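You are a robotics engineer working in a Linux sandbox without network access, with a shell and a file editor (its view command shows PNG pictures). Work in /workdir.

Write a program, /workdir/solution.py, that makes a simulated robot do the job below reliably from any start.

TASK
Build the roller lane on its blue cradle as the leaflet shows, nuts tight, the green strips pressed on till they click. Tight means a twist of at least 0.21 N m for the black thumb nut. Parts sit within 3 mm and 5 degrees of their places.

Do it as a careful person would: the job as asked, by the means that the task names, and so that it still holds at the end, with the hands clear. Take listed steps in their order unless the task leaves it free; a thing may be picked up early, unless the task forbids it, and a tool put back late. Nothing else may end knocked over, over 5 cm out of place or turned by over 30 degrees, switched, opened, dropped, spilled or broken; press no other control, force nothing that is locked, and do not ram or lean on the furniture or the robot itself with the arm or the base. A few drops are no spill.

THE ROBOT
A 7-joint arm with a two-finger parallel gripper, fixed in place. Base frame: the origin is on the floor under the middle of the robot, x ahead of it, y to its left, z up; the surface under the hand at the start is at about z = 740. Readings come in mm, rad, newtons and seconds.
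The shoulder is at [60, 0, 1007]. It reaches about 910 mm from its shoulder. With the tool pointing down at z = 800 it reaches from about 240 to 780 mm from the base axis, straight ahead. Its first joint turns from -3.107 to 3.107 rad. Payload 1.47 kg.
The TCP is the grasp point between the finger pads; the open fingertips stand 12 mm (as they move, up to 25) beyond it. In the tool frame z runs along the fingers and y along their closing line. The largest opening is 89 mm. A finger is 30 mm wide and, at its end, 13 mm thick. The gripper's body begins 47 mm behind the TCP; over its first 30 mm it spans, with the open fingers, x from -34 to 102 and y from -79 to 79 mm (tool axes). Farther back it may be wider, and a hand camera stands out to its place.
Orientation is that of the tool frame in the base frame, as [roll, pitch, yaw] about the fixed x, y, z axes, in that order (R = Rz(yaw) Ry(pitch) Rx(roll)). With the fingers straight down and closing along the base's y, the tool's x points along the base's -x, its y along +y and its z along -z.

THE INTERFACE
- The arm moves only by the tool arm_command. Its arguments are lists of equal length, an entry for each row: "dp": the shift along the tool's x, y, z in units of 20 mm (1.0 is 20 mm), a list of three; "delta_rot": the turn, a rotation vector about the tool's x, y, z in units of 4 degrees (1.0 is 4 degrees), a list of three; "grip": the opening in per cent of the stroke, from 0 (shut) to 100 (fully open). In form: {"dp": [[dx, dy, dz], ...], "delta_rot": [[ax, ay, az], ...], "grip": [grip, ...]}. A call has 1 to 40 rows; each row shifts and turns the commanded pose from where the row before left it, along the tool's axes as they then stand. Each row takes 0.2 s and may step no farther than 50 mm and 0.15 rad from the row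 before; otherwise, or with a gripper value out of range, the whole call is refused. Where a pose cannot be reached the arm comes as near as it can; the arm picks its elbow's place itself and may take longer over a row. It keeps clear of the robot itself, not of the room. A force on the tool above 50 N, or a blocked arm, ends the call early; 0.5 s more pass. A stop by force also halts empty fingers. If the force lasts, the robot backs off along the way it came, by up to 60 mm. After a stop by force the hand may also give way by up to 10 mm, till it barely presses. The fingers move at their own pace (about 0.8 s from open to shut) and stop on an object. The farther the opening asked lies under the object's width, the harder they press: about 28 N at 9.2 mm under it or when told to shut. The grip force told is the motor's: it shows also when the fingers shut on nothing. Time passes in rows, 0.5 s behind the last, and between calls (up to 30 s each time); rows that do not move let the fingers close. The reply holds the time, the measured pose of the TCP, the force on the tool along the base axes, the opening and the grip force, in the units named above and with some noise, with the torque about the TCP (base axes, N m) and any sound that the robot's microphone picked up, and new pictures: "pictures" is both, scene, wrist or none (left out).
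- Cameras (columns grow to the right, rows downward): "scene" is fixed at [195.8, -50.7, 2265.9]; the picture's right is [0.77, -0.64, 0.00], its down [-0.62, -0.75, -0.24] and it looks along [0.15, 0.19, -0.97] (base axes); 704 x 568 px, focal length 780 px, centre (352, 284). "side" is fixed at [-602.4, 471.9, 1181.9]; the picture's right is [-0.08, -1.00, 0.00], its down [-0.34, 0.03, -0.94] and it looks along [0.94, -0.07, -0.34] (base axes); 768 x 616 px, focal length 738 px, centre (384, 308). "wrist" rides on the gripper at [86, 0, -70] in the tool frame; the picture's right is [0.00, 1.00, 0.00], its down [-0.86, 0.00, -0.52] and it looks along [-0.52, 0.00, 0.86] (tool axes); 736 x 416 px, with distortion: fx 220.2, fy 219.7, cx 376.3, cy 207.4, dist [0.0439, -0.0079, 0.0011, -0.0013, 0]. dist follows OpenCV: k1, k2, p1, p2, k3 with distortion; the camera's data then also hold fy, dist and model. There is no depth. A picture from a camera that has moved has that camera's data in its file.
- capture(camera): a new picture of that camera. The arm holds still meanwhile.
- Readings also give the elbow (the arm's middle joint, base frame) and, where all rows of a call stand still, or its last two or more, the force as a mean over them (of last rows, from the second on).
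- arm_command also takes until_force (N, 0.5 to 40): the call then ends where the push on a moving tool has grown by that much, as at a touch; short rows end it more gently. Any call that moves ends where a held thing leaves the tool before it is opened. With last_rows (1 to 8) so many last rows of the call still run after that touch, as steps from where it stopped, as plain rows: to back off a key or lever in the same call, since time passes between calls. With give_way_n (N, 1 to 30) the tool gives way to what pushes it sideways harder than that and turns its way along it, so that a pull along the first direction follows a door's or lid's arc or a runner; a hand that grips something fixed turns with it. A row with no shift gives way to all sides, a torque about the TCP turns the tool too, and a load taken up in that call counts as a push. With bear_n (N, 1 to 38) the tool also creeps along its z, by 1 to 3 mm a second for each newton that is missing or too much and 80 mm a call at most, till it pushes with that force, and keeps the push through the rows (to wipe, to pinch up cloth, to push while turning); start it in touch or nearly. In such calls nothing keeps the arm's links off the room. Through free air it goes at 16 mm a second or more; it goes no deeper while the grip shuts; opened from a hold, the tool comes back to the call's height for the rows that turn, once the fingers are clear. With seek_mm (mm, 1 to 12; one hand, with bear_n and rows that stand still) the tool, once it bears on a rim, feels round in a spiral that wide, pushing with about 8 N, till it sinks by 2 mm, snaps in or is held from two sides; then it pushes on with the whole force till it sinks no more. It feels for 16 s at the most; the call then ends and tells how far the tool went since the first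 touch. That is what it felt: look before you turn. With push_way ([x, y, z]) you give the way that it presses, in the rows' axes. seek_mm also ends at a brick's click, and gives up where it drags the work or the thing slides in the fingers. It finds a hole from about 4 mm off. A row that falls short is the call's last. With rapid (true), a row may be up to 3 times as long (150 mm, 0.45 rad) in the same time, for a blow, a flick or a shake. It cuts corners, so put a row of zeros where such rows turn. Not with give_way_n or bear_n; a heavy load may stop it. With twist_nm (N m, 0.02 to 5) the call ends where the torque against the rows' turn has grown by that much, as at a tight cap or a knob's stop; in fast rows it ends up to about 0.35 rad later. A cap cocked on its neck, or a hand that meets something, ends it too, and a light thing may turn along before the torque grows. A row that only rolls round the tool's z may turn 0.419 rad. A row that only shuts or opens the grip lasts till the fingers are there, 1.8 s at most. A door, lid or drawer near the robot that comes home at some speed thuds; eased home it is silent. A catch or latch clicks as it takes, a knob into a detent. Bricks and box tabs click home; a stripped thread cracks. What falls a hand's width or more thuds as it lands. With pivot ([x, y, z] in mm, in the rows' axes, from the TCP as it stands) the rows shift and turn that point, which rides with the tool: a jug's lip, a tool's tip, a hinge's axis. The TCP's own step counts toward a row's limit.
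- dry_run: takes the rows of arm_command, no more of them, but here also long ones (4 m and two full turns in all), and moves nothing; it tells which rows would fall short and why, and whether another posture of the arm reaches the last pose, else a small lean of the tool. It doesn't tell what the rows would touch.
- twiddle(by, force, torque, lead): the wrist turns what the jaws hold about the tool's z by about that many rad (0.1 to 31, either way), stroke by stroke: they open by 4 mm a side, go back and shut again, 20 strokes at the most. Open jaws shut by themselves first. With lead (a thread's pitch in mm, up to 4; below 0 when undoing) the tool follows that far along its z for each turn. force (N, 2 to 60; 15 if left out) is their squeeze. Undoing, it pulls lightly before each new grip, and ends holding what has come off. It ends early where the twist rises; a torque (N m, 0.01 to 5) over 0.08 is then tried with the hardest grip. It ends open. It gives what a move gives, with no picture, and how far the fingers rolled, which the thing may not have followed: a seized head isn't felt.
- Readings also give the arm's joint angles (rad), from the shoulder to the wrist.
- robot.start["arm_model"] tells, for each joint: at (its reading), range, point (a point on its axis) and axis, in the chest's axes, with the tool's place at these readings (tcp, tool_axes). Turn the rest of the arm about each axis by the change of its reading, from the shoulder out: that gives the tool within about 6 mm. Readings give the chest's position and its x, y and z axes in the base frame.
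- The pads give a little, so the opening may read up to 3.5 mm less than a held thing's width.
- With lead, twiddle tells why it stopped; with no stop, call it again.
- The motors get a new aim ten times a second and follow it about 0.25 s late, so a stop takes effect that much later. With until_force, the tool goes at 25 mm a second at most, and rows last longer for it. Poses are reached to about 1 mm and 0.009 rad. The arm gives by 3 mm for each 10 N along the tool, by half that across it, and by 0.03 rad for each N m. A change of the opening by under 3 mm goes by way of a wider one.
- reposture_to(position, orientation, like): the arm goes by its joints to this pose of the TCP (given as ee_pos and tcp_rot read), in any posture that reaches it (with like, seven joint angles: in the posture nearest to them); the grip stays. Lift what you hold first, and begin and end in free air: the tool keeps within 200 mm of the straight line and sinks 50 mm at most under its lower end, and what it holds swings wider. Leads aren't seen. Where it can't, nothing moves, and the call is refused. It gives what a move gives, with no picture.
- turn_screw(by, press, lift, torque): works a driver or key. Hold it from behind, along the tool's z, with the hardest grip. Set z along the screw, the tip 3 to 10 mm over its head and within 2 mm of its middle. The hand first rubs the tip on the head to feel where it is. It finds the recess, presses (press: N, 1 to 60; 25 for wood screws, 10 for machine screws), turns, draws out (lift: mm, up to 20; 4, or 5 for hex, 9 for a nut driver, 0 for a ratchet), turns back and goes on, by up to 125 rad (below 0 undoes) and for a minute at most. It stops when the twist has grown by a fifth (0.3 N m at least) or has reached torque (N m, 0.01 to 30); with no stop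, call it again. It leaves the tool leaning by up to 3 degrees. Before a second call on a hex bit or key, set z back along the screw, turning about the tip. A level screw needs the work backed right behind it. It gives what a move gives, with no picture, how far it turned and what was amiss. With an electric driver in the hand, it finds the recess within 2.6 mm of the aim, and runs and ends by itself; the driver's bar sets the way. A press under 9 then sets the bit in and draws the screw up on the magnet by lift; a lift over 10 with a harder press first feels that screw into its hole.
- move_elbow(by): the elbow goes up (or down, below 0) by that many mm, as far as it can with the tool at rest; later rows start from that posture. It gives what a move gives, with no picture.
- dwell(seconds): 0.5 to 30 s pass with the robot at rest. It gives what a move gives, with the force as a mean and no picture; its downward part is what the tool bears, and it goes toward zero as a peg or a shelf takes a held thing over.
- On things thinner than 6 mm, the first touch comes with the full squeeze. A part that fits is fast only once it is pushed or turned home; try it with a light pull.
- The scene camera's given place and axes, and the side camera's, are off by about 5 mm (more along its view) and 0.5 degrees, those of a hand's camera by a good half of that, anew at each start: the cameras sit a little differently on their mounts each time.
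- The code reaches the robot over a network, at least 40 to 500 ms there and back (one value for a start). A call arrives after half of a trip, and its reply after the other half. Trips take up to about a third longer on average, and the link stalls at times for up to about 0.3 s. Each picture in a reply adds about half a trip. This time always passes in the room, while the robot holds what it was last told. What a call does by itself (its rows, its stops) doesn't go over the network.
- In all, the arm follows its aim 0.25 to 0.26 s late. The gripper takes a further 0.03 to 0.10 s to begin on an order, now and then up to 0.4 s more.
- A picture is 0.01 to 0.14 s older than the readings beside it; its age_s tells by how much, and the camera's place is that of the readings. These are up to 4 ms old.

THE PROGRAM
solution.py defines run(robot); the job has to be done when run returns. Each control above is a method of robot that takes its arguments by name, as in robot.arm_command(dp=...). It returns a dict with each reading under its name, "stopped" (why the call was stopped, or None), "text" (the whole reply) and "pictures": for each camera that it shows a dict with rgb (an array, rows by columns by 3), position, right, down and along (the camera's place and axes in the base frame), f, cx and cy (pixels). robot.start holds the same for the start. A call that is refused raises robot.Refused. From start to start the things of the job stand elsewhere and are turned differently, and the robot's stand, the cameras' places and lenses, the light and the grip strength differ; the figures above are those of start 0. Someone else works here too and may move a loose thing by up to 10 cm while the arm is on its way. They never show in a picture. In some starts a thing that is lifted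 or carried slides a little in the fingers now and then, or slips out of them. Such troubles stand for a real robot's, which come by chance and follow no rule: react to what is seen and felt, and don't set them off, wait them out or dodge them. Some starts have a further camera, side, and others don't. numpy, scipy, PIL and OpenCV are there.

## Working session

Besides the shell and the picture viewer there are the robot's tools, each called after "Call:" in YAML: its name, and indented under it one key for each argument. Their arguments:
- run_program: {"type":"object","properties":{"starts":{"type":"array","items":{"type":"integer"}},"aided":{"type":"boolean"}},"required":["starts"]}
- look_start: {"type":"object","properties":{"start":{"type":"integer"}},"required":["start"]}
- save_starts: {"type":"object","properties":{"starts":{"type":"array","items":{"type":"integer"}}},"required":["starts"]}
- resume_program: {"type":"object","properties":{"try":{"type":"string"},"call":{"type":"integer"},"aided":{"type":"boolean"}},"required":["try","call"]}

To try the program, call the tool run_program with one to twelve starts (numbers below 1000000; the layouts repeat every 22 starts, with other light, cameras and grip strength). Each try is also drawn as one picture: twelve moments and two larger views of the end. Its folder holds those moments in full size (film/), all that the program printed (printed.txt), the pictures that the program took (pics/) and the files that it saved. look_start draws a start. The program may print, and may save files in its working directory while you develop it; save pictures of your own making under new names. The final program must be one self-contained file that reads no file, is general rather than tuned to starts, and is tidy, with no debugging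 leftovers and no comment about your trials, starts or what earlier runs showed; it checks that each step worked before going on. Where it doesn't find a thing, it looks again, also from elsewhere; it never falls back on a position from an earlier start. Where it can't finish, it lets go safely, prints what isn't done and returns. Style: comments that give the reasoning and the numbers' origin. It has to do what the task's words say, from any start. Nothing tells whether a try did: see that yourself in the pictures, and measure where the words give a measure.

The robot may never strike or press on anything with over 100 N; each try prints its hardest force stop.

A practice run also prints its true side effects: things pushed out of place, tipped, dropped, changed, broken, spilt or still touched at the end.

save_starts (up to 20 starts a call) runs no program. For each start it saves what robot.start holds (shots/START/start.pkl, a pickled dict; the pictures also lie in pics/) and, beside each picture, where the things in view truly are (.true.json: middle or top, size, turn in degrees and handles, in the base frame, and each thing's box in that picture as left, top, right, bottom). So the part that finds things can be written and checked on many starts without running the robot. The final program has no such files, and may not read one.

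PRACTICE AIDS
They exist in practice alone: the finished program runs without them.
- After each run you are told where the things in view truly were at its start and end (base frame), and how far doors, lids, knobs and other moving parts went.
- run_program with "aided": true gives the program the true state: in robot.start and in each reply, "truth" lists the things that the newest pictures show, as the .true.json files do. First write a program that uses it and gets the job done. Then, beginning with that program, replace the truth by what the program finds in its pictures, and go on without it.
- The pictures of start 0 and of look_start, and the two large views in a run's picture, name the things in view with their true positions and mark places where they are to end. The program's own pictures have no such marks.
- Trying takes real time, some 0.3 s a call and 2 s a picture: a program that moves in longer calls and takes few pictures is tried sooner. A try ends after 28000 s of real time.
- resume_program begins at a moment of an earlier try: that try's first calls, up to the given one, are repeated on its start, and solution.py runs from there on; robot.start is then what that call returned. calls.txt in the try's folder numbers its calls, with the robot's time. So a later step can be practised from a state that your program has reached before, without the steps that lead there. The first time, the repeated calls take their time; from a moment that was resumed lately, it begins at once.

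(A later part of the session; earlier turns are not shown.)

```bash
cd /workdir && wc -l src/*.py dev/hdr.py && cat dev/hdr.py src/10_geom.py src/20_parts.py
```

```text
  155 src/10_geom.py
   41 src/20_parts.py
  297 src/30_sight.py
  179 src/40_arm.py
  107 src/50_kinds.py
  140 src/60_bench.py
  326 src/70_hand.py
  222 src/80_build.py
   13 dev/hdr.py
 1480 total
import collections
import contextlib
import dataclasses
import functools
import itertools

import cv2
import numpy as np
from numpy.linalg import inv
from scipy.ndimage import gaussian_filter1d
from scipy.spatial import cKDTree
from scipy.spatial.transform import Rotation

# ---------------------------------------------------------------- geometry
# Lengths are in mm, and a pose is a 4 x 4 matrix in the base frame unless said otherwise.

UP = np.array([0.0, 0.0, 1.0])
BENCH = 740.0                       # height of the bench top, from the task


def frame(p=(0, 0, 0), R=None):
    T = np.eye(4)
    T[:3, 3] = p
    if R is not None:
        T[:3, :3] = R
    return T


def spin(axis, degrees):
    """A turn about the x, y or z axis (0, 1, 2)."""
    return frame(R=Rotation.from_rotvec(np.eye(3)[axis] * np.radians(degrees)).as_matrix())


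def shift(x=0.0, y=0.0, z=0.0):
    return frame((x, y, z))


def lifted(T, dz):
    return shift(z=dz) @ T


def apply(T, points):
    return np.asarray(points, float) @ T[:3, :3].T + T[:3, 3]


def unit(v):
    v = np.asarray(v, float)
    return v / np.maximum(np.linalg.norm(v, axis=-1, keepdims=True), 1e-9)


def nudged(T, d):
    """T shifted by d[:3] and turned by d[3:] (rad), both in its own axes."""
    return T @ frame(d[:3], Rotation.from_rotvec(d[3:]).as_matrix())


def heading(v):
    return np.degrees(np.arctan2(v[1], v[0]))


def distance(A, B):
    return np.linalg.norm(A[:3, 3] - B[:3, 3])


def angle_between(A, B):
    return np.degrees(Rotation.from_matrix(A[:3, :3].T @ B[:3, :3]).magnitude())


def ramp(x, lo, hi):
    return np.clip((x - lo) / (hi - lo), 0, 1)


class Shape:
    """A thing made of boxes and cylinders, with points sampled along its edges.

    A box is (x0, x1, y0, y1, z0, z1), a cylinder (axis, centre, radius, from, to) and a hole the
    rim (centre, radius) in a face that looks up.  The first `painted` solids, boxes before
    cylinders, have the thing's colour; only their outline is sought by colour."""

    def __init__(self, colour=None, boxes=(), cylinders=(), holes=(), painted=None, step=4.0):
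        self.colour, self.step = colour, step
        self.boxes = [np.array(b, float).reshape(3, 2) for b in boxes]
        self.cylinders = [(a, np.array(c, float), r, lo, hi) for a, c, r, lo, hi in cylinders]
        count = len(self.boxes) + len(self.cylinders)
        self.painted = np.arange(count + 1) < (count if painted is None else painted)
        self.painted[-1] = True                       # holes carry the index -1
        self.planes, self.corners, rows, flanks = [], [], [], []
        eye = np.eye(3)
        # An edge row holds a point, its tangent, the normals of its two faces and its solid.
        for k, b in enumerate(self.boxes):
            self.planes.append((np.vstack([-eye, eye]), np.r_[-b[:, 0], b[:, 1]]))
            self.corners.append(np.array(list(itertools.product(*b))))
            for a, i, j in itertools.product(range(3), (0, 1), (0, 1)):
                u, v = (a + 1) % 3, (a + 2) % 3
                rest = np.r_[eye[a], eye[u] * (2 * i - 1), eye[v] * (2 * j - 1), k]
                corner = eye[u] * b[u, i] + eye[v] * b[v, j]
                rows += [np.concatenate([corner + eye[a] * s, rest]) for s in self._along(*b[a])]
        for k, (a, c, r, lo, hi) in enumerate(self.cylinders, len(self.boxes)):
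            ring = self._ring(a, 16)
            self.planes.append((np.vstack([ring, -eye[a], eye[a]]), np.r_[ring @ c + 0.98 * r, -lo, hi]))
            self.corners.append(np.vstack([c + r * ring + eye[a] * s for s in (lo, hi)]))
            flanks += [c + r * ring[::2] + eye[a] * s for s in self._along(lo, hi)]
            for n, (s, sign) in itertools.product(self._ring(a, 32 if r > 6 else 12), ((lo, -1), (hi, 1))):
                rows.append(np.r_[c + r * n + eye[a] * s, np.cross(eye[a], n), n, sign * eye[a], k])
        for c, r in holes:
            rows += [np.r_[c + r * n, np.cross(UP, n), -n, UP, -1] for n in self._ring(2, 16)]
        rows = np.array(rows)
        # An edge that lies in or on another solid of the thing is only a seam.
        seam = np.zeros(len(rows), bool)
        for k, (n, d) in enumerate(self.planes):
            seam |= (rows[:, :3] @ n.T <= d + 0.05).all(1) & (rows[:, 12] != k) & (rows[:, 12] >= 0)
        self.edges = rows[~seam]
        self.hull = np.vstack(self.corners)
        self.skin = np.vstack([self.edges[:, :3], self.hull] + flanks)
        self.lo, self.hi = self.hull.min(0), self.hull.max(0)
        self.middle, self.radius = (self.lo + self.hi) / 2, np.linalg.norm(self.hi - self.lo) / 2

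    def _along(self, lo, hi):
        n = int((hi - lo) / self.step + 0.37)
        return lo + (np.arange(n) + 0.5) * (hi - lo) / max(n, 1)

    @staticmethod
    def _ring(axis, n):
        t = (np.arange(n) + 0.5) * 2 * np.pi / n
        return np.roll(np.c_[np.zeros(n), np.cos(t), np.sin(t)], axis, axis=1)

    def gap(self, points, most):
        """About how far the nearest of the points is from the thing (below 0: inside), up to `most`."""
        points = points[((points > self.lo - most) & (points < self.hi + most)).all(1)]
        return min((points @ n.T - d).max(1).min(initial=most) for n, d in self.planes) if len(points) else most

    def hides(self, eye, points, margin=0.0):
        """Which points the thing hides from the eye (all in the thing's frame)."""
        hidden = np.zeros(len(points), bool)
        ray = points - eye
        reach = 1 - 0.3 / np.linalg.norm(ray, axis=1)
        for n, d in self.planes:
            speed = ray @ n.T
            speed[np.abs(speed) < 1e-9] = 1e-9
            t = (d + margin - 0.02 - n @ eye) / speed
            enter = np.where(speed < 0, t, 0.0).max(1)
            leave = np.where(speed > 0, t, 1.0).min(1)
            hidden |= enter < np.minimum(leave, reach)
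        return hidden

    def seen_edges(self, eye):
        """Edge points in sight of the eye: place, tangent, way out, and whether on the painted outline."""
        e = self.edges
        to_eye = eye - e[:, :3]
        a, b = (e[:, 6:9] * to_eye).sum(1) > 0, (e[:, 9:12] * to_eye).sum(1) > 0
        rows = [np.c_[e[:, :6], e[:, 6:9] + e[:, 9:12], (a ^ b) & self.painted[e[:, 12].astype(int)]][a | b]]
        for k, (axis, c, r, lo, hi) in enumerate(self.cylinders, len(self.boxes)):
            t = np.eye(3)[axis]
            w = (eye - c) * (1 - t)
            cos = r / max(np.linalg.norm(w), r)
            for side in (-1, 1):
                n = cos * unit(w) + side * np.sqrt(1 - cos * cos) * np.cross(t, unit(w))
                rows += [np.concatenate([c + r * n + t * s, t, n, [self.painted[k]]]) for s in self._along(lo, hi)]
        e = np.vstack(rows)
        e = e[~self.hides(eye, e[:, :3])]
        return e[:, :3], e[:, 3:6], e[:, 6:9], e[:, 9] > 0


def gap(a, A, b, B, most=20.0):
    """The room between shape a at pose A and shape b at pose B, up to `most`."""
    D = inv(B) @ A
    if np.linalg.norm(apply(D, a.middle) - b.middle) > a.radius + b.radius + most:
        return most
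    return min(b.gap(apply(D, a.skin), most), a.gap(apply(inv(D), b.skin), most))


# ---------------------------------------------------------------- the kit
# All sizes were measured in close pictures of the hand camera.

def mirrored(boxes):
    """The boxes together with their mirror images across y = 0."""
    return list(boxes) + [(x0, x1, -y1, -y0, z0, z1) for x0, x1, y0, y1, z0, z1 in boxes]


# The cradle's frame lies on the bench midway between the four studs, with x toward the pocket.
STUDS = [(-100, -79), (100, 79), (100, -79), (-100, 79)]
CRADLE = Shape("blue",
               boxes=[(-116, -84, -96, 96, 0, 16), (84, 116, -96, 96, 0, 16),
                      (170.7, 186.5, -33.4, 33.4, 7.5, 28.5)]
               + mirrored([(-84, 84, 14, 36, 0, 14), (116, 190, 14, 36, 0, 7.5)]),
               cylinders=[(2, (x, y, 0), 4, 16, 35) for x, y in STUDS], painted=7)

# A rail's frame lies under its flange, midway between the two holes.
SLOTS = np.arange(-140, 141, 40)
TEETH = np.r_[-160, (SLOTS[:, None] + (-3.5, 3.5)).ravel(), 160].reshape(-1, 2)
RAIL = Shape("pale",
             boxes=[(-160, 160, -31, 15, 0, 3), (-160, 160, -31, -28, 0, 18)]
             + [(x0, x1, -31, -28, 18, 34) for x0, x1 in TEETH],
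             holes=[((x, 0, 3), 4.6) for x in (-100, 100)])

ROLLER = [(0, (0, 0, 0), r, -half, half) for r, half in ((11, 43), (4.6, 47), (3, 56))]   # body, hub, axle
WHITE_ROLLER = Shape("pale", cylinders=ROLLER, painted=1, step=3)
RED_ROLLER = Shape("red", cylinders=ROLLER, painted=1, step=3)
NUT = Shape("dark", cylinders=[(2, (0, 0, 0), 15, 30, 44), (2, (0, 0, 0), 9.5, 0, 30)], painted=1, step=3)
STRIP = Shape("green", boxes=[(-160, 160, -5, 5, 0, 22)])
# The stop is a plate of 84 x 14 x 42 on a tongue.  Its rounded edges take 0.7 mm off its outline.
STOP = Shape("yellow", boxes=[(-41.3, 41.3, -6.3, 6.3, 24, 65.3), (-30, 30, -5, 5, 0, 24)])

# Things that are only to be kept clear of.
HOLDER = Shape(boxes=[(-45, 45, -25, 25, -9, 0), (-38, 38, -11, 11, 0, 15)])      # in the stop's frame
TRAY = Shape("tan", boxes=[(-95, 95, -135, 135, 0, 9)]
             + mirrored([(-95, 95, y - 2, y + 2, 9, 26.6) for y in (22, 122)]))
LEAFLET = Shape("pale", boxes=[(-210, 210, 0, 300, -3, 0)], step=8)
LEAFLET_FOOT = Shape("pale", boxes=[(-210, 210, 0, 50, -3, 0)], step=8)
LEAFLET_LEAN = spin(0, 62)
```

```bash
cd /workdir && cat src/40_arm.py src/50_kinds.py
```

```text
# ---------------------------------------------------------------- the arm

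STROKE = 89.0
CAMERA_AT = np.array([86.0, 0.0, -70.0])            # in the tool frame, from the task


class Trouble(Exception):
    """A step did not work out.  It can be tried again after a new look."""


def tip_depth(width):
    """How far the fingertips stand beyond the TCP: they swing on 52.6 mm links, deepest at 20 mm."""
    return 25.2 - 52.6 + np.sqrt(52.6 ** 2 - ((width - 20) / 2) ** 2)


@functools.lru_cache(maxsize=None)
def hand(width):
    """The gripper at that opening: fingers, knuckles and links, then its body and the camera."""
    h, t = width / 2, tip_depth(width)
    return Shape(boxes=mirrored([(-15, 15, h, h + 13, t - 42, t), (-16, 16, h, h + 22, t - 52, t - 34),
                                 (-16, 16, 0.7 * h, 0.6 * h + 36, -60, t - 50)])
                 + [(-38, 38, -56, 56, -220, -47), (38, 106, -30, 30, -130, -54)])


@functools.lru_cache(maxsize=None)
def fingers(width):
    """Points on the last 40 mm of the fingers."""
    skin = hand(width).skin
    return skin[skin[:, 2] > tip_depth(width) - 40]


def hand_down(p, facing, lean=0.0):
    """The tool at p with its fingers down and its camera looking toward `facing` (degrees).

    A lean above 0 tips the fingers toward the camera's side, so that the camera looks more steeply down."""
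    return frame(p) @ spin(2, facing) @ spin(1, 180 + lean)


def pose_of(reply):
    return frame(reply["ee_pos"], Rotation.from_euler("xyz", reply["tcp_rot"]).as_matrix())


def wrapped(degrees):
    return (degrees + 180) % 360 - 180


class Kinematics:
    """The arm with its elbow straight above the line from shoulder to wrist (third joint at 0)."""

    def __init__(self, start):
        model, chest = start["arm_model"], np.array(start["chest position"])
        self.at, self.limits = np.array(model["at"]), np.array(model["range"])
        self.points, self.axes = np.array(model["point"]) + chest, unit(model["axis"])
        self.tool = frame(np.array(model["tcp"]) + chest,
                          Rotation.from_matrix(np.array(model["tool_axes"]).T).as_matrix())
        self.shoulder, self.wrist = self.points[0], apply(inv(self.tool), self.points[5])

    def bearing(self, p):
        return heading(p - self.shoulder)

    def roll(self, T):
        """About where the last joint stands at that pose (degrees): 0 when the camera faces the robot."""
        return wrapped(self.bearing(T[:3, 3]) - heading(T[:3, 1]) - 90)

    def forward(self, q):
        T, points, axes = np.eye(4), [], []
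        turns = Rotation.from_rotvec(self.axes * (q - self.at)[:, None]).as_matrix()
        for point, axis, R in zip(self.points, self.axes, turns):
            points.append(apply(T, point))
            axes.append(T[:3, :3] @ axis)
            T = T @ frame(point - R @ point, R)
        return T @ self.tool, np.array(points), np.array(axes)

    def solve(self, T):
        """Joint angles for a tool pose, or None near a joint's limit or full stretch."""
        # The sixth joint circles the tool's axis, and by the arm model gets 648 mm from the shoulder at most.
        x, y, z = apply(inv(T), self.shoulder)
        if np.hypot(np.hypot(x, y) - np.hypot(*self.wrist[:2]), z - self.wrist[2]) > 646:
            return None
        if np.linalg.norm((apply(T, (0, 0, -150)) - self.shoulder)[:2]) < 200:     # too near the robot's own body
            return None
        q = np.array([np.radians(self.bearing(T[:3, 3])), 0.3, 0, 1.8, 0, 1.0, np.radians(self.roll(T))])
        free = [0, 1, 3, 4, 5, 6]
        for _ in range(20):
            now, points, axes = self.forward(q)
            turn = Rotation.from_matrix(T[:3, :3] @ now[:3, :3].T).as_rotvec()
            error = np.r_[T[:3, 3] - now[:3, 3], 300 * turn]                   # a rad counts as 300 mm
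            if np.linalg.norm(error) < 0.5:
                inside = (q > self.limits[:, 0] + 0.08).all() and (q < self.limits[:, 1] - 0.08).all()
                return q if inside else None
            J = np.vstack([np.cross(axes, now[:3, 3] - points).T, 300 * axes.T])[:, free]
            d = np.linalg.solve(J.T @ J + 30 * np.eye(6), J.T @ error)
            q[free] += d / max(1.0, np.abs(d).max() / 0.4)
        return None

    def reaches(self, T):
        """Whether the arm gets there with turning room left in its last joint."""
        return abs(self.roll(T)) < 135 and self.solve(T) is not None

    def between(self, A, B, step, turn=7.0, roll=None):
        """Poses on the straight way from A to B, turning the way round that the last joint allows."""
        sweep = wrapped(self.bearing(B[:3, 3]) - self.bearing(A[:3, 3]))
        yaw = sweep - self.roll(B) + (self.roll(A) if roll is None else roll + wrapped(self.roll(A) - roll))
        tilt = Rotation.from_matrix((inv(A) @ spin(2, -yaw) @ B)[:3, :3]).as_rotvec()
        n = int(max(distance(A, B) / step, (abs(yaw) + np.degrees(np.linalg.norm(tilt))) / turn)) + 1
        return [frame(A[:3, 3] + t * (B[:3, 3] - A[:3, 3]),
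                      spin(2, t * yaw)[:3, :3] @ A[:3, :3] @ Rotation.from_rotvec(t * tilt).as_matrix())
                for t in np.arange(1, n + 1) / n]


class Arm:
    """Moves in the base frame.  Rows count from the commanded pose, so that is tracked as `aim`."""

    def __init__(self, robot):
        self.robot, self.kin = robot, Kinematics(robot.start)
        self.note(robot.start)
        self.aim, self.opening = self.pose, self.width

    def note(self, reply):
        self.reply, self.pose, self.width = reply, pose_of(reply), reply["width"]
        self.roll = np.degrees(reply["joint angles"][6])

    def rows(self, poses, **how):
        """Runs through the poses, one a row; tells whether the robot ended the move early."""
        for i in range(0, len(poses), 40):
            part = poses[i:i + 40]
            steps = [inv(A) @ B for A, B in zip([self.aim] + part, part)]
            self.note(self.robot.arm_command(
                dp=[(D[:3, 3] / 20).tolist() for D in steps],
                delta_rot=[(Rotation.from_matrix(D[:3, :3]).as_rotvec(degrees=True) / 4).tolist() for D in steps],
                grip=[100 * min(self.opening / STROKE, 1)] * len(steps), **how))
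            if self.reply["stopped"] or distance(self.pose, part[-1]) > 12:
                # The aim is now where the tool got to.  On a straight way down, its line is known exactly.
                straight = "until_force" in how and angle_between(self.aim, part[-1]) < 0.1
                way = unit(part[-1][:3, 3] - self.aim[:3, 3])
                along = way * (way @ (self.pose[:3, 3] - self.aim[:3, 3]))
                self.aim = frame(along) @ self.aim if straight else self.pose
                return True
            self.aim = part[-1]
        return False

    def move(self, T, step=40.0):
        """A move through free air, of `step` mm in each 0.2 s."""
        if self.rows(self.kin.between(self.aim, T, step, roll=self.roll)):
            raise Trouble(f"a move ended early ({self.reply['stopped']})")

    def settle(self, T, step=15.0):
        """Goes to T.  A move lands up to 1 mm off, which the readings show, so it then makes up for that."""
        self.move(T, step)
        for _ in range(3):
            miss = (T[:3, 3] - self.pose[:3, 3]) * (1, 1, 0)
            if np.linalg.norm(miss) < 0.45:
                break
            self.move(frame(0.7 * miss) @ self.aim)

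    def feel(self, dz, force, step=1.0):
        """Goes up or down by dz till the push on the tool has grown by `force`; tells whether it has."""
        return self.rows(self.kin.between(self.aim, lifted(self.aim, dz), step), until_force=force)

    def seek(self, reach):
        """Feels round for a hole under the held part, and pushes it in as far as it goes."""
        self.note(self.robot.arm_command(dp=[[0, 0, 0]] * 3, delta_rot=[[0, 0, 0]] * 3, grip=[0] * 3, bear_n=8,
                                         seek_mm=reach, push_way=(-UP @ self.aim[:3, :3]).tolist()))
        self.aim = self.pose

    def jaws(self, opening):
        self.opening = opening
        self.rows([self.aim])

    def repose(self):
        """Takes the plain posture where the tool stands, which also makes the aim exactly known again."""
        like = self.kin.solve(self.aim)
        if like is not None:
            with contextlib.suppress(self.robot.Refused):
                self.note(self.robot.reposture_to(
                    position=self.aim[:3, 3].tolist(), like=like.tolist(),
                    orientation=Rotation.from_matrix(self.aim[:3, :3]).as_euler("xyz").tolist()))


# ---------------------------------------------------------------- how each part is found and handled

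@dataclasses.dataclass(eq=False)
class Kind:
    name: str
    shape: Shape
    count: int = 1
    rests: tuple = ()          # poses in which it lies still, each with the height of the plane to seek it on
    span: int = 180            # degrees after which its outline from above repeats
    twin: np.ndarray = None    # a turn that leaves that outline the same, though not the thing
    least: float = 0.28        # the least product of plan score and outline match that counts as found
    grips: tuple = ()          # (cost, pose of the tool in its frame, its thickness between the pads)
    twists: tuple = ()         # (cost, turn of the tool that the shutting pads take out again, play a side)
    turns: tuple = (0, 180)    # turns about the upright in which it fits its seat
    entry: float = 0.0         # height over its seat at which it first meets the lane
    home: float = 0.0          # stopped higher than this over its seat, it is caught on something
    probes: tuple = ()         # sideways shifts to try when it is caught
    seek: float = 0.0          # how far it may feel round for its hole or stud when it is caught

    def options(self):
        """Every grip with every twist, the cheapest first: cost, number of the grip, twist and opening."""
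        return sorted(((cost + extra, i, twist, round(min(width + 2 * play, STROKE)))
                       for i, (cost, _, width) in enumerate(self.grips) for extra, twist, play in self.twists),
                      key=lambda option: option[0])


def grips(width, about, lows, xs, pitches, corner=15.0, extra=0.0):
    """Grips across y of the part's frame `about`, with the fingertips' lowest corner at the heights `lows`.

    They may be moved along the part by xs and pitched, which reaches farther but holds worse."""
    return [(extra + 0.5 * (low - lows[0]) + abs(x) / 16 + abs(pitch) / 10,
             about @ hand_down((x, 0, low + corner * abs(np.sin(np.radians(pitch)))), yaw, pitch)
             @ shift(z=-tip_depth(width)), width)
            for low, x, pitch, yaw in itertools.product(lows, both_ways(xs), both_ways(pitches), (0, 180))]


def twists(line, rolls, skews, plays):
    """Turns of the tool about the gripped line and about the upright.  The pads turn the part to suit."""
    return [(abs(roll) / 5 + abs(skew) / 5 + k,
             frame(line) @ spin(2, skew) @ spin(0, roll) @ inv(frame(line)), play + 0.26 * abs(skew) + 0.0035 * skew ** 2)
            for roll, skew, (k, play) in itertools.product(both_ways(rolls), both_ways(skews), enumerate(plays))]


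def both_ways(values):
    return sorted({sign * v for v in values for sign in (1, -1)}, key=abs)


def around(*radii):
    return [(0, 0)] + [(r * np.cos(t), r * np.sin(t)) for r in radii for t in np.arange(6) * np.pi / 3 + r]


def rollers(name, shape, count):
    # The fingertips go 7.7 mm past the axis, which leaves them 3 mm over the bench.  The hubs pass
    # between the rails with 1 mm to spare at each end; else one lands on a slot, 11.5 mm too high.
    # One that lies close along the tray is taken by its end, or with the fingertips over the tray's floor.
    return Kind(name, shape, count, rests=[(shift(z=11), 16), (shift(z=37), 37), (shift(z=56), 56)],
                grips=grips(22, shift(), (-7.7, -5.5), (0, 14, 28), (10, 20, 30, 45))
                + grips(22, shift(), (-9,), (10, 24), (55,))
                + grips(22, shift(), (-7.7, -5.5, -3.5, -2), (0, 14, 28, 38, 47), (0,)),
                twists=twists((0, 0, 0), (0, 6, 12, 18), (0, 13, 26, 39, 50), (6, 3.5, 2)),
                entry=18, home=6, probes=[(x, 0) for x in (0, 1, -1, 2, -2, 3.2, -3.2)])


# How parts lie that have fallen over.  Taken with the tool leaning one way, and set down with it
# leaning the other way, they are upright again.
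LYING_NUT = shift(-36.4, 0, 9.4) @ spin(1, 79.6)           # on the rims of its head and its stem
UPTURNED_NUT = shift(z=44) @ spin(1, 180)
LYING_STOP = shift(-45, 0, 7) @ spin(1, 90) @ spin(2, 90)
ROUND = range(0, 360, 30)

RAILS = Kind("rail", RAIL, 2, rests=[(np.eye(4), 2)], twin=shift(y=-16) @ spin(2, 180),
             grips=grips(3, shift(y=-29.5), (8,), (0, 40), (0, 10, 20)),
             twists=twists((0, -29.5, 20), (0, 4, 8), (0,), (9, 4)),
             turns=(0,), entry=19, home=6, probes=around(1.2), seek=3.5)
# A nut slides down its stud to 7.4 mm over the rail, where the thread takes it.
NUTS = Kind("thumb nut", NUT, 4, rests=[(np.eye(4), 37), (LYING_NUT, 15), (UPTURNED_NUT, 7)], span=360,
            grips=grips(30, shift(), (32.5,), (0,), (0, 10, 20, 30, 40), 0)
            + grips(30, inv(LYING_NUT), (5,), (0,), (0, 20), extra=3)
            + grips(19, inv(UPTURNED_NUT), (16,), (4,), (45,), extra=3),
            twists=[(k, spin(2, turn), play) for turn in ROUND for k, play in enumerate((8, 3))],
            turns=ROUND, entry=17, home=12, probes=around(1.2), seek=3.5)
WHITES, REDS = rollers("white roller", WHITE_ROLLER, 6), rollers("red roller", RED_ROLLER, 2)
# A strip clicks only within about 3 mm of its place along the rail.
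STRIPS = Kind("guide strip", STRIP, 2, rests=[(np.eye(4), 18)],
              grips=grips(10, shift(), (9,), (0, 30, 60), (0, 10, 20)), twists=twists((0, 0, 15), (0, 6), (0,), (8, 4)),
              entry=9, home=7, probes=[(x, 0) for x in (0, 0, 3, -3, 6, -6, 9, -9)])
STOPS = Kind("end stop", STOP, 1, rests=[(shift(z=9), 60), (LYING_STOP, 10)], span=360, least=0.15,
             grips=grips(14, shift(), (48,), (0, 20), (0, 15, 30), 0)
             + grips(84, inv(LYING_STOP), (1.5,), (0,), (0, 40, 50), extra=3),
             twists=twists((0, 0, 56), (0,), (0,), (8, 4)), entry=21, home=8, probes=around(1.2), seek=3.5)
CRADLES, HOLDERS = Kind("cradle", CRADLE), Kind("holder", HOLDER)
TRAYS = Kind("tray", TRAY, rests=[(np.eye(4), 9)], least=0.08)
LEAFLETS = Kind("leaflet", LEAFLET, rests=[(LEAFLET_LEAN, 0)], span=360, least=0.18,
                twin=inv(LEAFLET_LEAN) @ shift(y=26) @ spin(2, 180) @ LEAFLET_LEAN)
# Big pale things come first, so that their corners are not taken for rollers.
SOUGHT = [RAILS, LEAFLETS, STRIPS, STOPS, REDS, WHITES, NUTS, TRAYS]

# The leaflet's steps 2 to 7, with each part's seat in the cradle's frame.  The nuts go crosswise.
STEPS = ([(RAILS, spin(2, side) @ shift(0, 79, 16)) for side in (0, 180)]
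         + [(NUTS, shift(x, y, 19)) for x, y in STUDS]
         + [(kind, shift(x, 0, 37) @ spin(2, 90)) for x, kind in zip(SLOTS, [WHITES] * 4 + [REDS, WHITES, WHITES, REDS])]
         + [(STRIPS, shift(0, y, 44)) for y in (49.5, -49.5)]
         + [(STOPS, shift(178.6, 0, 7.5) @ spin(2, 90))])
LANE = Shape(boxes=[(-162, 162, -98, 98, 0, 66), (162, 192, -44, 44, 0, 74)])       # the room that it takes up
```

```bash
cd /workdir && cat src/30_sight.py
```

```text
# ---------------------------------------------------------------- sight

# The bench's log(R/G) and log(B/G) under a light in which white and grey things have none.
BENCH_TINT = np.array([0.28, -0.39])
# The mix of R, G and B in which a coloured thing's outline is sharpest against wood, shade and grey.
CONTRAST = {"blue": (-1, 0, 1), "green": (-1, 1, 0), "red": (1, -1, 0), "yellow": (0, 1, -1)}


class Camera:
    """What is learnt about a camera: how it really sits on its mount, and how it tints the bench."""

    def __init__(self):
        self.mount, self.level = np.zeros(6), 100.0
        self.votes = np.zeros((40, 50))

    def learn_tint(self, a, b, level):
        """The commonest brown that is not in deep shade is the bench's."""
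        lit = level > 45
        self.votes += np.histogram2d(a[lit], b[lit], self.votes.shape, ((0.1, 0.7), (-0.85, -0.1)))[0]

    @property
    def tint(self):
        if self.votes.sum() < 3000:
            return BENCH_TINT
        i, j = np.unravel_index(cv2.GaussianBlur(self.votes, (0, 0), 2).argmax(), self.votes.shape)
        return np.array([0.1 + (i + 0.5) * 0.015, -0.85 + (j + 0.5) * 0.015])


class View:
    """A picture with its camera's place, and with a map (0 to 255) for each colour of the kit."""

    def __init__(self, picture, camera, hand=None):
        self.camera, self.rgb = camera, picture["rgb"]
        axes = np.array([picture["right"], picture["down"], picture["along"]]).T
        self.given = frame(picture["position"], Rotation.from_matrix(axes).as_matrix())
        self.focal = np.array([picture["f"], picture.get("fy", picture["f"])])
        self.centre, self.dist = np.array([picture["cx"], picture["cy"]]), picture.get("dist", np.zeros(5))
        self.open = np.full(self.rgb.shape[:2], 255, np.uint8)
        if hand is not None:
            self._blank(*hand)
        self.maps = self._colours()

    @property
    def pose(self):
        return nudged(self.given, self.camera.mount)

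    def _blank(self, shape, T):
        """Leaves out the pixels that show the hand."""
        for corners in shape.corners[:-2]:
            uv = self.project(apply(T, corners), widest=6)
            cv2.fillConvexPoly(self.open, cv2.convexHull(uv[uv[:, 0] > -999].astype(np.int32)), 0)
        self.open[374:] = 0                           # the gripper's body fills the rows from here down
        self.open = cv2.erode(self.open, np.ones((5, 5)))

    def _colours(self):
        # Ratios of the channels hold in light and shade alike; the 5 tames the grain in dark places.
        rgb = cv2.GaussianBlur(self.rgb.astype(np.float32), (0, 0), 0.6) + 5
        a, b, level = np.log(rgb[..., 0] / rgb[..., 1]), np.log(rgb[..., 2] / rgb[..., 1]), rgb.mean(2)
        if self.given[2, 3] > BENCH + 250:            # from nearer, the tray may outvote the bench
            self.camera.learn_tint(a, b, level)
        cast = self.camera.tint - BENCH_TINT
        a, b = a - cast[0], b - cast[1]
        bench = (np.abs(a - BENCH_TINT[0]) < 0.06) & (np.abs(b - BENCH_TINT[1]) < 0.08)
        if bench.sum() > 5000:
            self.camera.level = np.median(level[bench])
        light = np.log(level / self.camera.level)
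        # Each ramp spans the gap between two clusters of these ratios in pictures of the kit.
        green = ramp(a, -0.1, -0.3) * ramp(b, 0.0, -0.12)
        red = ramp(a, 0.55, 0.8) * ramp(a + 1.3 * b, -0.15, 0.1)
        yellow = ramp(b, -0.25, -0.45) * ramp(a + 0.12 * b, 0.1, 0.02) * ramp(a, -0.2, -0.1) * ramp(light, -0.6, -0.3)
        grey = ramp(np.abs(a - b), 0.38, 0.2) * (1 - green)
        wood = ramp(a - b, 0.22, 0.4) * ramp(a, 0.04, 0.1) * ramp(light, -1.5, -1.0) * (1 - red) * (1 - yellow)
        maps = dict(blue=ramp(b - a, 0.2, 0.45) * ramp(b, 0.05, 0.2), green=green, red=red, yellow=yellow,
                    pale=grey * ramp(light, -0.8, -0.4), wood=wood,
                    dark=np.maximum(grey * ramp(light, 0.5, 0.2), ramp(light, -1.1, -1.5)),
                    tan=wood * ramp(a + 0.72 * b, -0.02, -0.09))
        return {name: (255 * m).astype(np.uint8) for name, m in maps.items()}

    def project(self, points, widest=4.0):
        """Pixel places of points; -9999 for those behind the camera or beyond the lens model's field."""
        Y = apply(inv(self.pose), points)
        depth = np.maximum(Y[..., 2], 1.0)
        x, y = Y[..., 0] / depth, Y[..., 1] / depth
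        r = x * x + y * y
        k1, k2, p1, p2 = self.dist[:4]
        g = 1 + k1 * r + k2 * r * r
        uv = np.stack([x * g + 2 * p1 * x * y + p2 * (r + 2 * x * x),
                       y * g + p1 * (r + 2 * y * y) + 2 * p2 * x * y], -1) * self.focal + self.centre
        uv[(r > widest) | (Y[..., 2] < 5)] = -9999
        return uv

    def sharpness(self, point):
        """How well the view shows the place: the more for being near, nothing if it is out of the picture."""
        uv = self.project(point + 30 * np.vstack([np.eye(3), -np.eye(3)]))
        return self.sample(self.open, uv[None]).mean() / np.linalg.norm(point - self.pose[:3, 3])

    @staticmethod
    def sample(image, uv, how=cv2.INTER_LINEAR):
        return cv2.remap(image, uv.astype(np.float32), None, how)


class Plan:
    """The views laid on top of each other on level planes, over a rectangle of the frame `site`.

    On the plane through a thing all views agree about its outline, whatever their slant."""

    def __init__(self, views, site, xs, ys, cell=3.0):
        self.views, self.site, self.cell = views, site, cell
        self.xy = np.stack(np.meshgrid(np.arange(*xs, cell), np.arange(*ys, cell)), -1)

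    def layer(self, height, *colours):
        """The mean of these colours' maps (0 to 1) at that height over the bench; 0 where no view shows it."""
        points = apply(self.site, np.dstack([self.xy, np.full(self.xy.shape[:2], height)]))
        sums, total = 0.0, 1e-9
        for view in self.views:
            uv, ray = view.project(points), view.pose[:3, 3] - points
            # Steep, near views count most: they are sharpest and have least in the way.
            weight = (view.sample(view.open, uv) > 250) * (200 * ray[..., 2] / (ray * ray).sum(2)) ** 4
            sums = sums + weight * np.array([view.sample(view.maps[c], uv) for c in colours])
            total = total + weight
        return (sums / total / 255).astype(np.float32)

    def footprint(self, shape, T, solids=None):
        mask = np.zeros(self.xy.shape[:2], np.uint8)
        for corners in shape.corners[:solids]:
            uv = (apply(inv(self.site) @ T, corners)[:, :2] - self.xy[0, 0]) / self.cell
            cv2.fillConvexPoly(mask, cv2.convexHull((uv * 16).astype(np.int32)), 1, shift=4)
        return mask

    def candidates(self, shape, rest, height, span, count, taken=(), on_wood=True):
        """Likely poses of a thing that lies as in `rest`, turned by up to `span` degrees.

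        They are ranked by its colour inside the outline times bare wood round about: that passes
        over the leaflet's drawings and the parts on the next bench."""
        inside, wood = self.layer(height, shape.colour, "wood")
        around = (1 - inside) * (wood if on_wood else 1)
        for other, T in taken:
            inside[self.footprint(other, T, other.painted[:-1].sum()) > 0] = 0
        half = self.cell * (int((np.linalg.norm(shape.hull, axis=1).max() + 15) / self.cell) + 1)
        stencil = Plan([], np.eye(4), (-half, half + 1), (-half, half + 1), self.cell)
        best, turn = np.zeros(inside.shape), np.zeros(inside.shape)
        for yaw in range(0, span, 3 if shape.radius > 100 else 9):       # steps that move its ends by 4 mm
            mask = stencil.footprint(shape, spin(2, yaw) @ rest, shape.painted[:-1].sum())
            away = cv2.distanceTransform(1 - mask, cv2.DIST_L2, 3) * self.cell
            score = 1.0
            for image, kernel in ((inside, mask), (around, (away > 3) & (away < 13))):
                score = score * cv2.filter2D(image, -1, np.float32(kernel / kernel.sum()), borderType=cv2.BORDER_CONSTANT)
            best, turn = np.maximum(best, score), np.where(score > best, yaw, turn)
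        peaks = np.argwhere((best >= cv2.dilate(best, np.ones((7, 7)))) & (best > 0.2))
        return [(best[i, j], self.site @ shift(*self.xy[i, j]) @ spin(2, turn[i, j]) @ rest)
                for i, j in sorted(peaks, key=lambda ij: -best[tuple(ij)])[:count]]


class Outline:
    """The edge points of a shape at pose T that a view shows, with their outward normals in the picture."""

    def __init__(self, view, shape, T, others=()):
        self.view, self.shape = view, shape
        eye = view.pose[:3, 3]
        own, tangent, out, rim = shape.seen_edges(apply(inv(T), eye))
        X = apply(T, own)
        uv = view.project(X)
        slope = np.stack([view.project(X + 0.1 * e) - uv for e in np.eye(3)], -1) / 0.1
        along = np.einsum("nij,nj->ni", slope, tangent @ T[:3, :3].T)
        normal = unit(along[:, ::-1] * (1, -1))
        pull = np.einsum("ni,nij->nj", normal, slope)       # pixels along the normal for each mm of shift
        sign = np.where((pull * (out @ T[:3, :3].T)).sum(1) < 0, -1.0, 1.0)[:, None]
        normal, pull = normal * sign, pull * sign
        # An outline in front of more of the same thing does not show in its colour.
        rim[rim] = ~shape.hides(apply(inv(T), eye), apply(inv(T), X + 2.5 * unit(pull) + 60 * unit(X - eye))[rim]) \
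            if len(shape.boxes) > 1 else True
        keep = view.sample(view.open, uv[None])[0] > 250 if len(uv) else np.zeros(0, bool)
        for other, B in others:
            if keep.any() and hinders(other, B, eye, shape, T):
                keep[keep] = ~other.hides(apply(inv(B), eye), apply(inv(B), X[keep]), 0.5)
        self.share = (keep & rim).sum() / max(rim.sum(), 1)
        self.scale = view.focal[0] / np.median(np.linalg.norm(X - eye, axis=1))        # pixels for each mm
        # Two edges that run side by side within 2.6 pixels blur into one, which is neither's place.
        crowded = np.zeros(len(uv), bool)
        i, j = np.flatnonzero(keep)[cKDTree(uv[keep]).query_pairs(6, output_type="ndarray")].T
        apart = np.linalg.norm(np.cross(own[i] - own[j], tangent[i]), axis=1)
        pair = (np.abs(((uv[i] - uv[j]) * normal[i]).sum(1)) < 2.6) & (apart > 1.2) \
            & (np.abs((normal[i] * normal[j]).sum(1)) > 0.9)
        crowded[i[pair]] = crowded[j[pair]] = True
        self.uv, self.normal, self.rim, self.lone = uv[keep], normal[keep], rim[keep], ~crowded[keep]
        self.X, self.pull = X[keep], pull[keep]

    def effect(self, T):
        """How far each point moves along its normal with a shift and a turn of the frame T."""
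        pull = self.pull @ T[:3, :3]
        return np.c_[pull, np.cross(apply(inv(T), self.X), pull)]

    def _across(self, image, steps, how=cv2.INTER_LINEAR):
        return self.view.sample(image, self.uv[:, None] + self.normal[:, None] * steps[:, None], how).astype(float)

    def colour_step(self, reach):
        """Where, within `reach` pixels, the thing's colour ends; and how clearly (0 to 1)."""
        side = int(2 * np.clip(2.5 * self.scale, 2, 6))
        steps = np.arange(-int(2 * reach) - side, int(2 * reach) + side + 1) / 2
        total = np.cumsum(self._across(self.view.maps[self.shape.colour], steps), 1) / 255 / side
        drop = 2 * total[:, side:-side] - total[:, :-2 * side] - total[:, 2 * side:]
        steps = steps[side:-side] + 0.25
        k = (drop * np.exp(-0.3 * (steps / reach) ** 2)).argmax(1)
        clear = drop[np.arange(len(k)), k] * self.rim * (self._across(self.view.open, steps[::2]).min(1) > 250)
        return steps[k], np.clip(clear, 0, 1)

    def sharp_edge(self, reach):
        """Where, within `reach` pixels, the picture changes fastest; and how clearly (0 to 1)."""
        steps = np.arange(-reach - 1, reach + 1.01, 0.25)
        profile, use = self._across(self.view.rgb, steps, cv2.INTER_CUBIC), self.lone
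        if self.shape.colour in CONTRAST:
            profile, use = (profile @ CONTRAST[self.shape.colour])[..., None], use & self.rim
        change = gaussian_filter1d(np.linalg.norm(profile[:, 4:] - profile[:, :-4], axis=2), 1.0, axis=1)
        steps, rows = steps[2:-2], np.arange(len(change))
        peak = (change[:, 1:-1] >= change[:, :-2]) & (change[:, 1:-1] >= change[:, 2:])
        k = (peak * change[:, 1:-1] * np.exp(-0.5 * (steps[1:-1] / reach) ** 2)).argmax(1) + 1
        a, b, c = change[rows, k - 1], change[rows, k], change[rows, k + 1]
        between = np.clip(0.5 * (a - c) / np.minimum(a - 2 * b + c, -1e-6), -1, 1) * 0.25
        return steps[k] + between, ramp(b, 6, 40) * use * peak[rows, k - 1]


def hinders(other, B, eye, shape, T):
    """Whether the ball round the other thing reaches into the cone from the eye to this one."""
    a, b = apply(B, other.middle) - eye, apply(T, shape.middle) - eye
    widths = np.arcsin(np.minimum([other.radius / np.linalg.norm(a), shape.radius / np.linalg.norm(b)], 1))
    return np.arccos(np.clip(unit(a) @ unit(b), -1, 1)) < widths.sum()


def fit(shape, T, views, doubt, about=np.eye(4), others=(), reach=10.0, calibrate=False):
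    """The pose near T at which the shape's edges lie on those in the views.

    `doubt` tells how far T may be off, in mm along and degrees about the axes of T @ about.  Edges
    are sought by colour within `reach` mm, then finely.  With `calibrate`, the camera's place on
    its mount is fitted too."""
    spread = np.r_[doubt[:3], np.radians(doubt[3:])]
    moved, camera = np.zeros(6), views[0].camera
    if calibrate:                                     # the task gives about 3 mm and 0.3 degrees
        spread, moved = np.r_[spread, [3] * 3, [0.005] * 3], np.r_[moved, camera.mount]
    coarse = [r for r in (reach, reach, reach / 2, reach / 4) if r > 2]
    for stage, span in enumerate(coarse + [2.5, 1.5, 1.5]):
        rows = []
        for view in views:
            outline = Outline(view, shape, T, others)
            if outline.rim.sum() >= 8:
                pixels = max(span * outline.scale, 2.0) if stage < len(coarse) else span
                offset, weight = outline.colour_step(pixels) if stage < len(coarse) else outline.sharp_edge(pixels)
                effect = np.c_[outline.effect(T @ about), -outline.effect(view.pose)][:, :len(spread)]
                rows.append(np.c_[effect, offset, weight, np.full(len(offset), pixels)])
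        if not rows:
            break
        rows = np.vstack(rows)
        J, (offset, weight, pixels) = rows[:, :-3], rows[:, -3:].T
        d = np.zeros(len(spread))
        for tolerance in (1.0, 0.7, 0.5, 0.35, 0.25, 0.25, 0.25):          # stray edges count less and less
            w = weight / (1 + ((offset - J @ d) / (tolerance * pixels)) ** 2) ** 2 / (0.5 * pixels) ** 2
            d = np.linalg.solve(J.T @ (J * w[:, None]) + np.diag(spread ** -2),
                                J.T @ (w * offset) - moved / spread ** 2)
        T, moved = nudged(T @ about, d[:6]) @ inv(about), moved + d
        if calibrate:
            camera.mount = moved[6:]
    return T


def match(shape, T, views, others=()):
    """The part of the shape's outline that the views bear out, and the most of it that one of them shows."""
    hits = total = share = 0.0
    for view in views:
        outline = Outline(view, shape, T, others)
        if outline.rim.sum() >= 8:
            offset, clear = outline.colour_step(max(3.0, 3 * outline.scale))
            good = (clear > 0.3) & (np.abs(offset) < max(1.6, 1.5 * outline.scale))
            hits, total = hits + good.sum() * outline.scale ** 2, total + outline.rim.sum() * outline.scale ** 2
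            share = max(share, outline.share)
    return hits / max(total, 1e-6), share


def slide_in_fingers(shape, T, pads, view):
    """How a held thing, thought to be at T, has slid between the pads: a motion in the frame `pads`.

    The hand shades it and it hangs over things of its own colour, so this goes by edges alone: of
    all slides along the pads and turns between them, it takes the one that meets the most edge."""
    outline = Outline(view, shape, T)
    tone = cv2.GaussianBlur(np.log(view.rgb.astype(np.float32) + 20), (0, 0), 0.8)
    slopes = [cv2.Sobel(tone, -1, 1 - k, k, scale=1 / 8) * (view.open[..., None] > 250) for k in (0, 1)]
    points, normal = apply(inv(pads), outline.X[outline.lone]), outline.normal[outline.lone]
    shifts = np.array(list(itertools.product(np.arange(-4, 4.1, 0.5), [0], np.arange(-2, 12.1, 0.5))))
    best = (0.0, np.eye(4))
    for pitch in range(-10, 11) if len(points) else ():
        uv = view.project(apply(pads, apply(spin(1, pitch), points) + shifts[:, None]))
        across = sum(view.sample(slopes[k], uv) * normal[:, k, None] for k in (0, 1))
        edge = np.tanh(np.linalg.norm(across, axis=2) / 0.15).mean(1)
        # One picture cannot tell a slide down from one away from the camera; weight makes it slide down.
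        edge -= 0.04 * np.abs(shifts[:, 0]) + 0.004 * np.abs(shifts[:, 2]) + 0.01 * abs(pitch)
        best = max(best, (edge.max(), frame(shifts[edge.argmax()]) @ spin(1, pitch)), key=lambda b: b[0])
    return best[1]
```

```bash
cd /workdir && cat src/60_bench.py
```

```text
# ---------------------------------------------------------------- what lies where

SITE = (-660, 680), (-240, 520)                     # the part of the bench about the cradle that is in reach
LEVEL = (20, 20, 0.3, 0.2, 0.2, 10)                 # doubt about a thing that lies flat on the bench
LOOSE = (20, 20, 10, 8, 8, 10)                      # and about one that may lie on something


@dataclasses.dataclass(eq=False)
class Thing:
    kind: Kind
    pose: np.ndarray
    fitted: bool = False                            # it is built in
    put_by: bool = False                            # it lies where the robot has laid it down
    fast: bool = False                              # it has clicked, or has held against a pull

    @property
    def middle(self):
        return apply(self.pose, self.kind.shape.middle)


def at_rest(T, rest):
    """The pose `rest` at the place and heading of T."""
    L = T @ inv(rest)
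    return shift(*L[:2, 3], BENCH) @ spin(2, heading(L[:3, 0])) @ rest


def bottom(shape, T):
    return apply(T, shape.hull)[:, 2].min()


class Bench:
    """The things that are known, and the questions that can be asked about them."""

    def __init__(self):
        self.things, self.site, self.plan, self.inland = [], None, None, None

    def shapes(self, but=None):
        return [(t.kind.shape, t.pose) for t in self.things if t is not but]

    def loose(self, kind=None):
        return [t for t in self.things if t.kind.grips and not t.fitted and kind in (None, t.kind)]

    def missing(self, kind):
        return kind.count - sum(t.kind is kind for t in self.things)

    def room(self, shape, T, but=None, most=6.0):
        """How near the shape at T comes to the bench or to a known thing, up to `most`."""
        return min([bottom(shape, T) - BENCH + 1.5, most] + [gap(shape, T, *other, most) for other in self.shapes(but)])

    def match(self, thing, views):
        return match(thing.kind.shape, thing.pose, views, self.shapes(thing))

    def follow(self, thing, views, reach):
        """The thing as the views show it, if it has at most been pushed about.  One view can tell that."""
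        upright = frame(R=thing.pose[:3, :3].T)
        T = fit(thing.kind.shape, thing.pose, views, LEVEL, upright, self.shapes(thing), reach)
        return T, match(thing.kind.shape, T, views, self.shapes(thing))[0]

    def measure(self, thing, views, reach=10.0):
        """The thing's pose as the views show it, and how well they bear that out."""
        shape, others = thing.kind.shape, self.shapes(thing)
        views = sorted(views, key=lambda v: -v.sharpness(thing.middle))[:4]
        # Its height shows only from two sides.  From one, a shaded flank would pass for a smaller, farther thing.
        if sum(Outline(view, shape, thing.pose, others).share > 0.35 for view in views) < 2:
            return self.follow(thing, views, reach)
        T = fit(shape, thing.pose, views, LOOSE, others=others, reach=reach)
        # Lying flat is by far the likeliest, and a fit that takes it for granted is the more exact.
        for rest, _ in thing.kind.rests:
            level = at_rest(T, rest)
            if distance(level, T) < 2.5 and angle_between(level, T) < 3:
                T = fit(shape, level, views, LEVEL, inv(rest), others, 0)
        return T, match(shape, T, views, others)[0]

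    def discover(self, views, xs, ys, anywhere=False):
        """Seeks what is missing in that rectangle of the site; `anywhere` also in odd poses and on the lane."""
        plan = Plan(views, self.site, xs, ys)
        for kind in SOUGHT:
            if not self.missing(kind) or anywhere and not kind.grips:
                continue
            found, outline = [], LEAFLET_FOOT if kind is LEAFLETS else kind.shape
            taken = [(t.kind.shape, t.pose) for t in self.things if t.kind.shape.colour == outline.colour]
            for rest, height in kind.rests if anywhere else kind.rests[:1]:
                span = 1 if kind is NUTS and abs(rest[2, 2]) > 0.9 else kind.span      # upright, it is round
                for score, T in plan.candidates(outline, rest, height, span, self.missing(kind) + 2, taken, not anywhere):
                    for start in [T] if kind.twin is None else [T, T @ kind.twin]:
                        pose, agreement = self.measure(Thing(kind, start), views)
                        found.append((score * agreement, pose))
            for quality, pose in sorted(found, key=lambda f: -f[0]):
                own = plan.footprint(kind.shape, pose)
                twice = any((own & plan.footprint(kind.shape, t.pose)).sum() > 0.35 * own.sum()
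                            for t in self.things if t.kind is kind)
                if quality > kind.least and self.missing(kind) and not twice:
                    self.things.append(Thing(kind, pose))
                    if kind is STOPS and pose[2, 2] > 0.99 and gap(STOP, pose, LANE, self.things[0].pose) > 0:
                        self.things = [t for t in self.things if t.kind is not HOLDERS] + [Thing(HOLDERS, pose)]

    def recheck(self, views, near=None):
        """Forgets the loose things (about that point) which are in plain view and yet not there."""
        gone = []
        for thing in self.loose():
            if near is None or np.linalg.norm(thing.middle - near) < 110 + thing.kind.shape.radius:
                agreement, share = self.match(thing, views)
                if share > 0.6 and agreement < 0.4:
                    thing.pose, agreement = self.measure(thing, views)
                    gone += [thing] if agreement < 0.4 else []
        self.things = [t for t in self.things if t not in gone]
        return gone

    def chart(self, views):
        """Notes how far each spot of the site is from the bench's edges.  Things on the bench count as bench."""
        self.plan = plan = Plan(views, self.site, *SITE, cell=5.0)
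        wood, tan = plan.layer(0, "wood", "tan")
        top = np.uint8(cv2.blur(wood - tan, (5, 5)) > 0.4)
        for shape, T in self.shapes():
            top |= cv2.dilate(plan.footprint(shape, T), np.ones((5, 5)))
        top = cv2.morphologyEx(top, cv2.MORPH_CLOSE, np.ones((7, 7)))
        self.inland = cv2.distanceTransform(np.pad(top, 1), cv2.DIST_L2, 3)[1:-1, 1:-1] * plan.cell

    def free_spots(self, thing, rest, lane, shoulder, count=30):
        """Poses in which the thing can be put by: well on the bench, clear of all else, near the robot."""
        plan, shape, spots = self.plan, thing.kind.shape, []
        taken = plan.footprint(LANE, lane)
        for other in self.shapes(thing):
            taken |= plan.footprint(*other)
        room = np.minimum(cv2.distanceTransform(1 - taken, cv2.DIST_L2, 3) * plan.cell, self.inland - 25)
        half = plan.cell * int(shape.radius / plan.cell + 8)
        stencil = Plan([], np.eye(4), (-half, half + 1), (-half, half + 1), plan.cell)
        away = np.linalg.norm(plan.xy - apply(inv(self.site), shoulder)[:2], axis=2)
        for yaw in range(0, 180, 30):
            clear = cv2.erode(room, stencil.footprint(shape, spin(2, yaw) @ rest), borderValue=0)
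            # Laid square to the bench's front edge, a roller cannot roll toward it.
            cost = np.abs(away - 470) + 8 * np.maximum(35 - clear, 0) + abs(yaw - 90)
            cost[(clear < 15) | (away > 700)] = np.inf
            while np.isfinite(cost.min()):
                xy = plan.xy[np.unravel_index(cost.argmin(), cost.shape)]
                spots.append((cost.min(), self.site @ shift(*xy) @ spin(2, yaw)))
                cost[np.linalg.norm(plan.xy - xy, axis=2) < 80] = np.inf
        return [T @ spin(2, side) @ rest for _, T in sorted(spots, key=lambda s: s[0])[:count] for side in (0, 180)]
```

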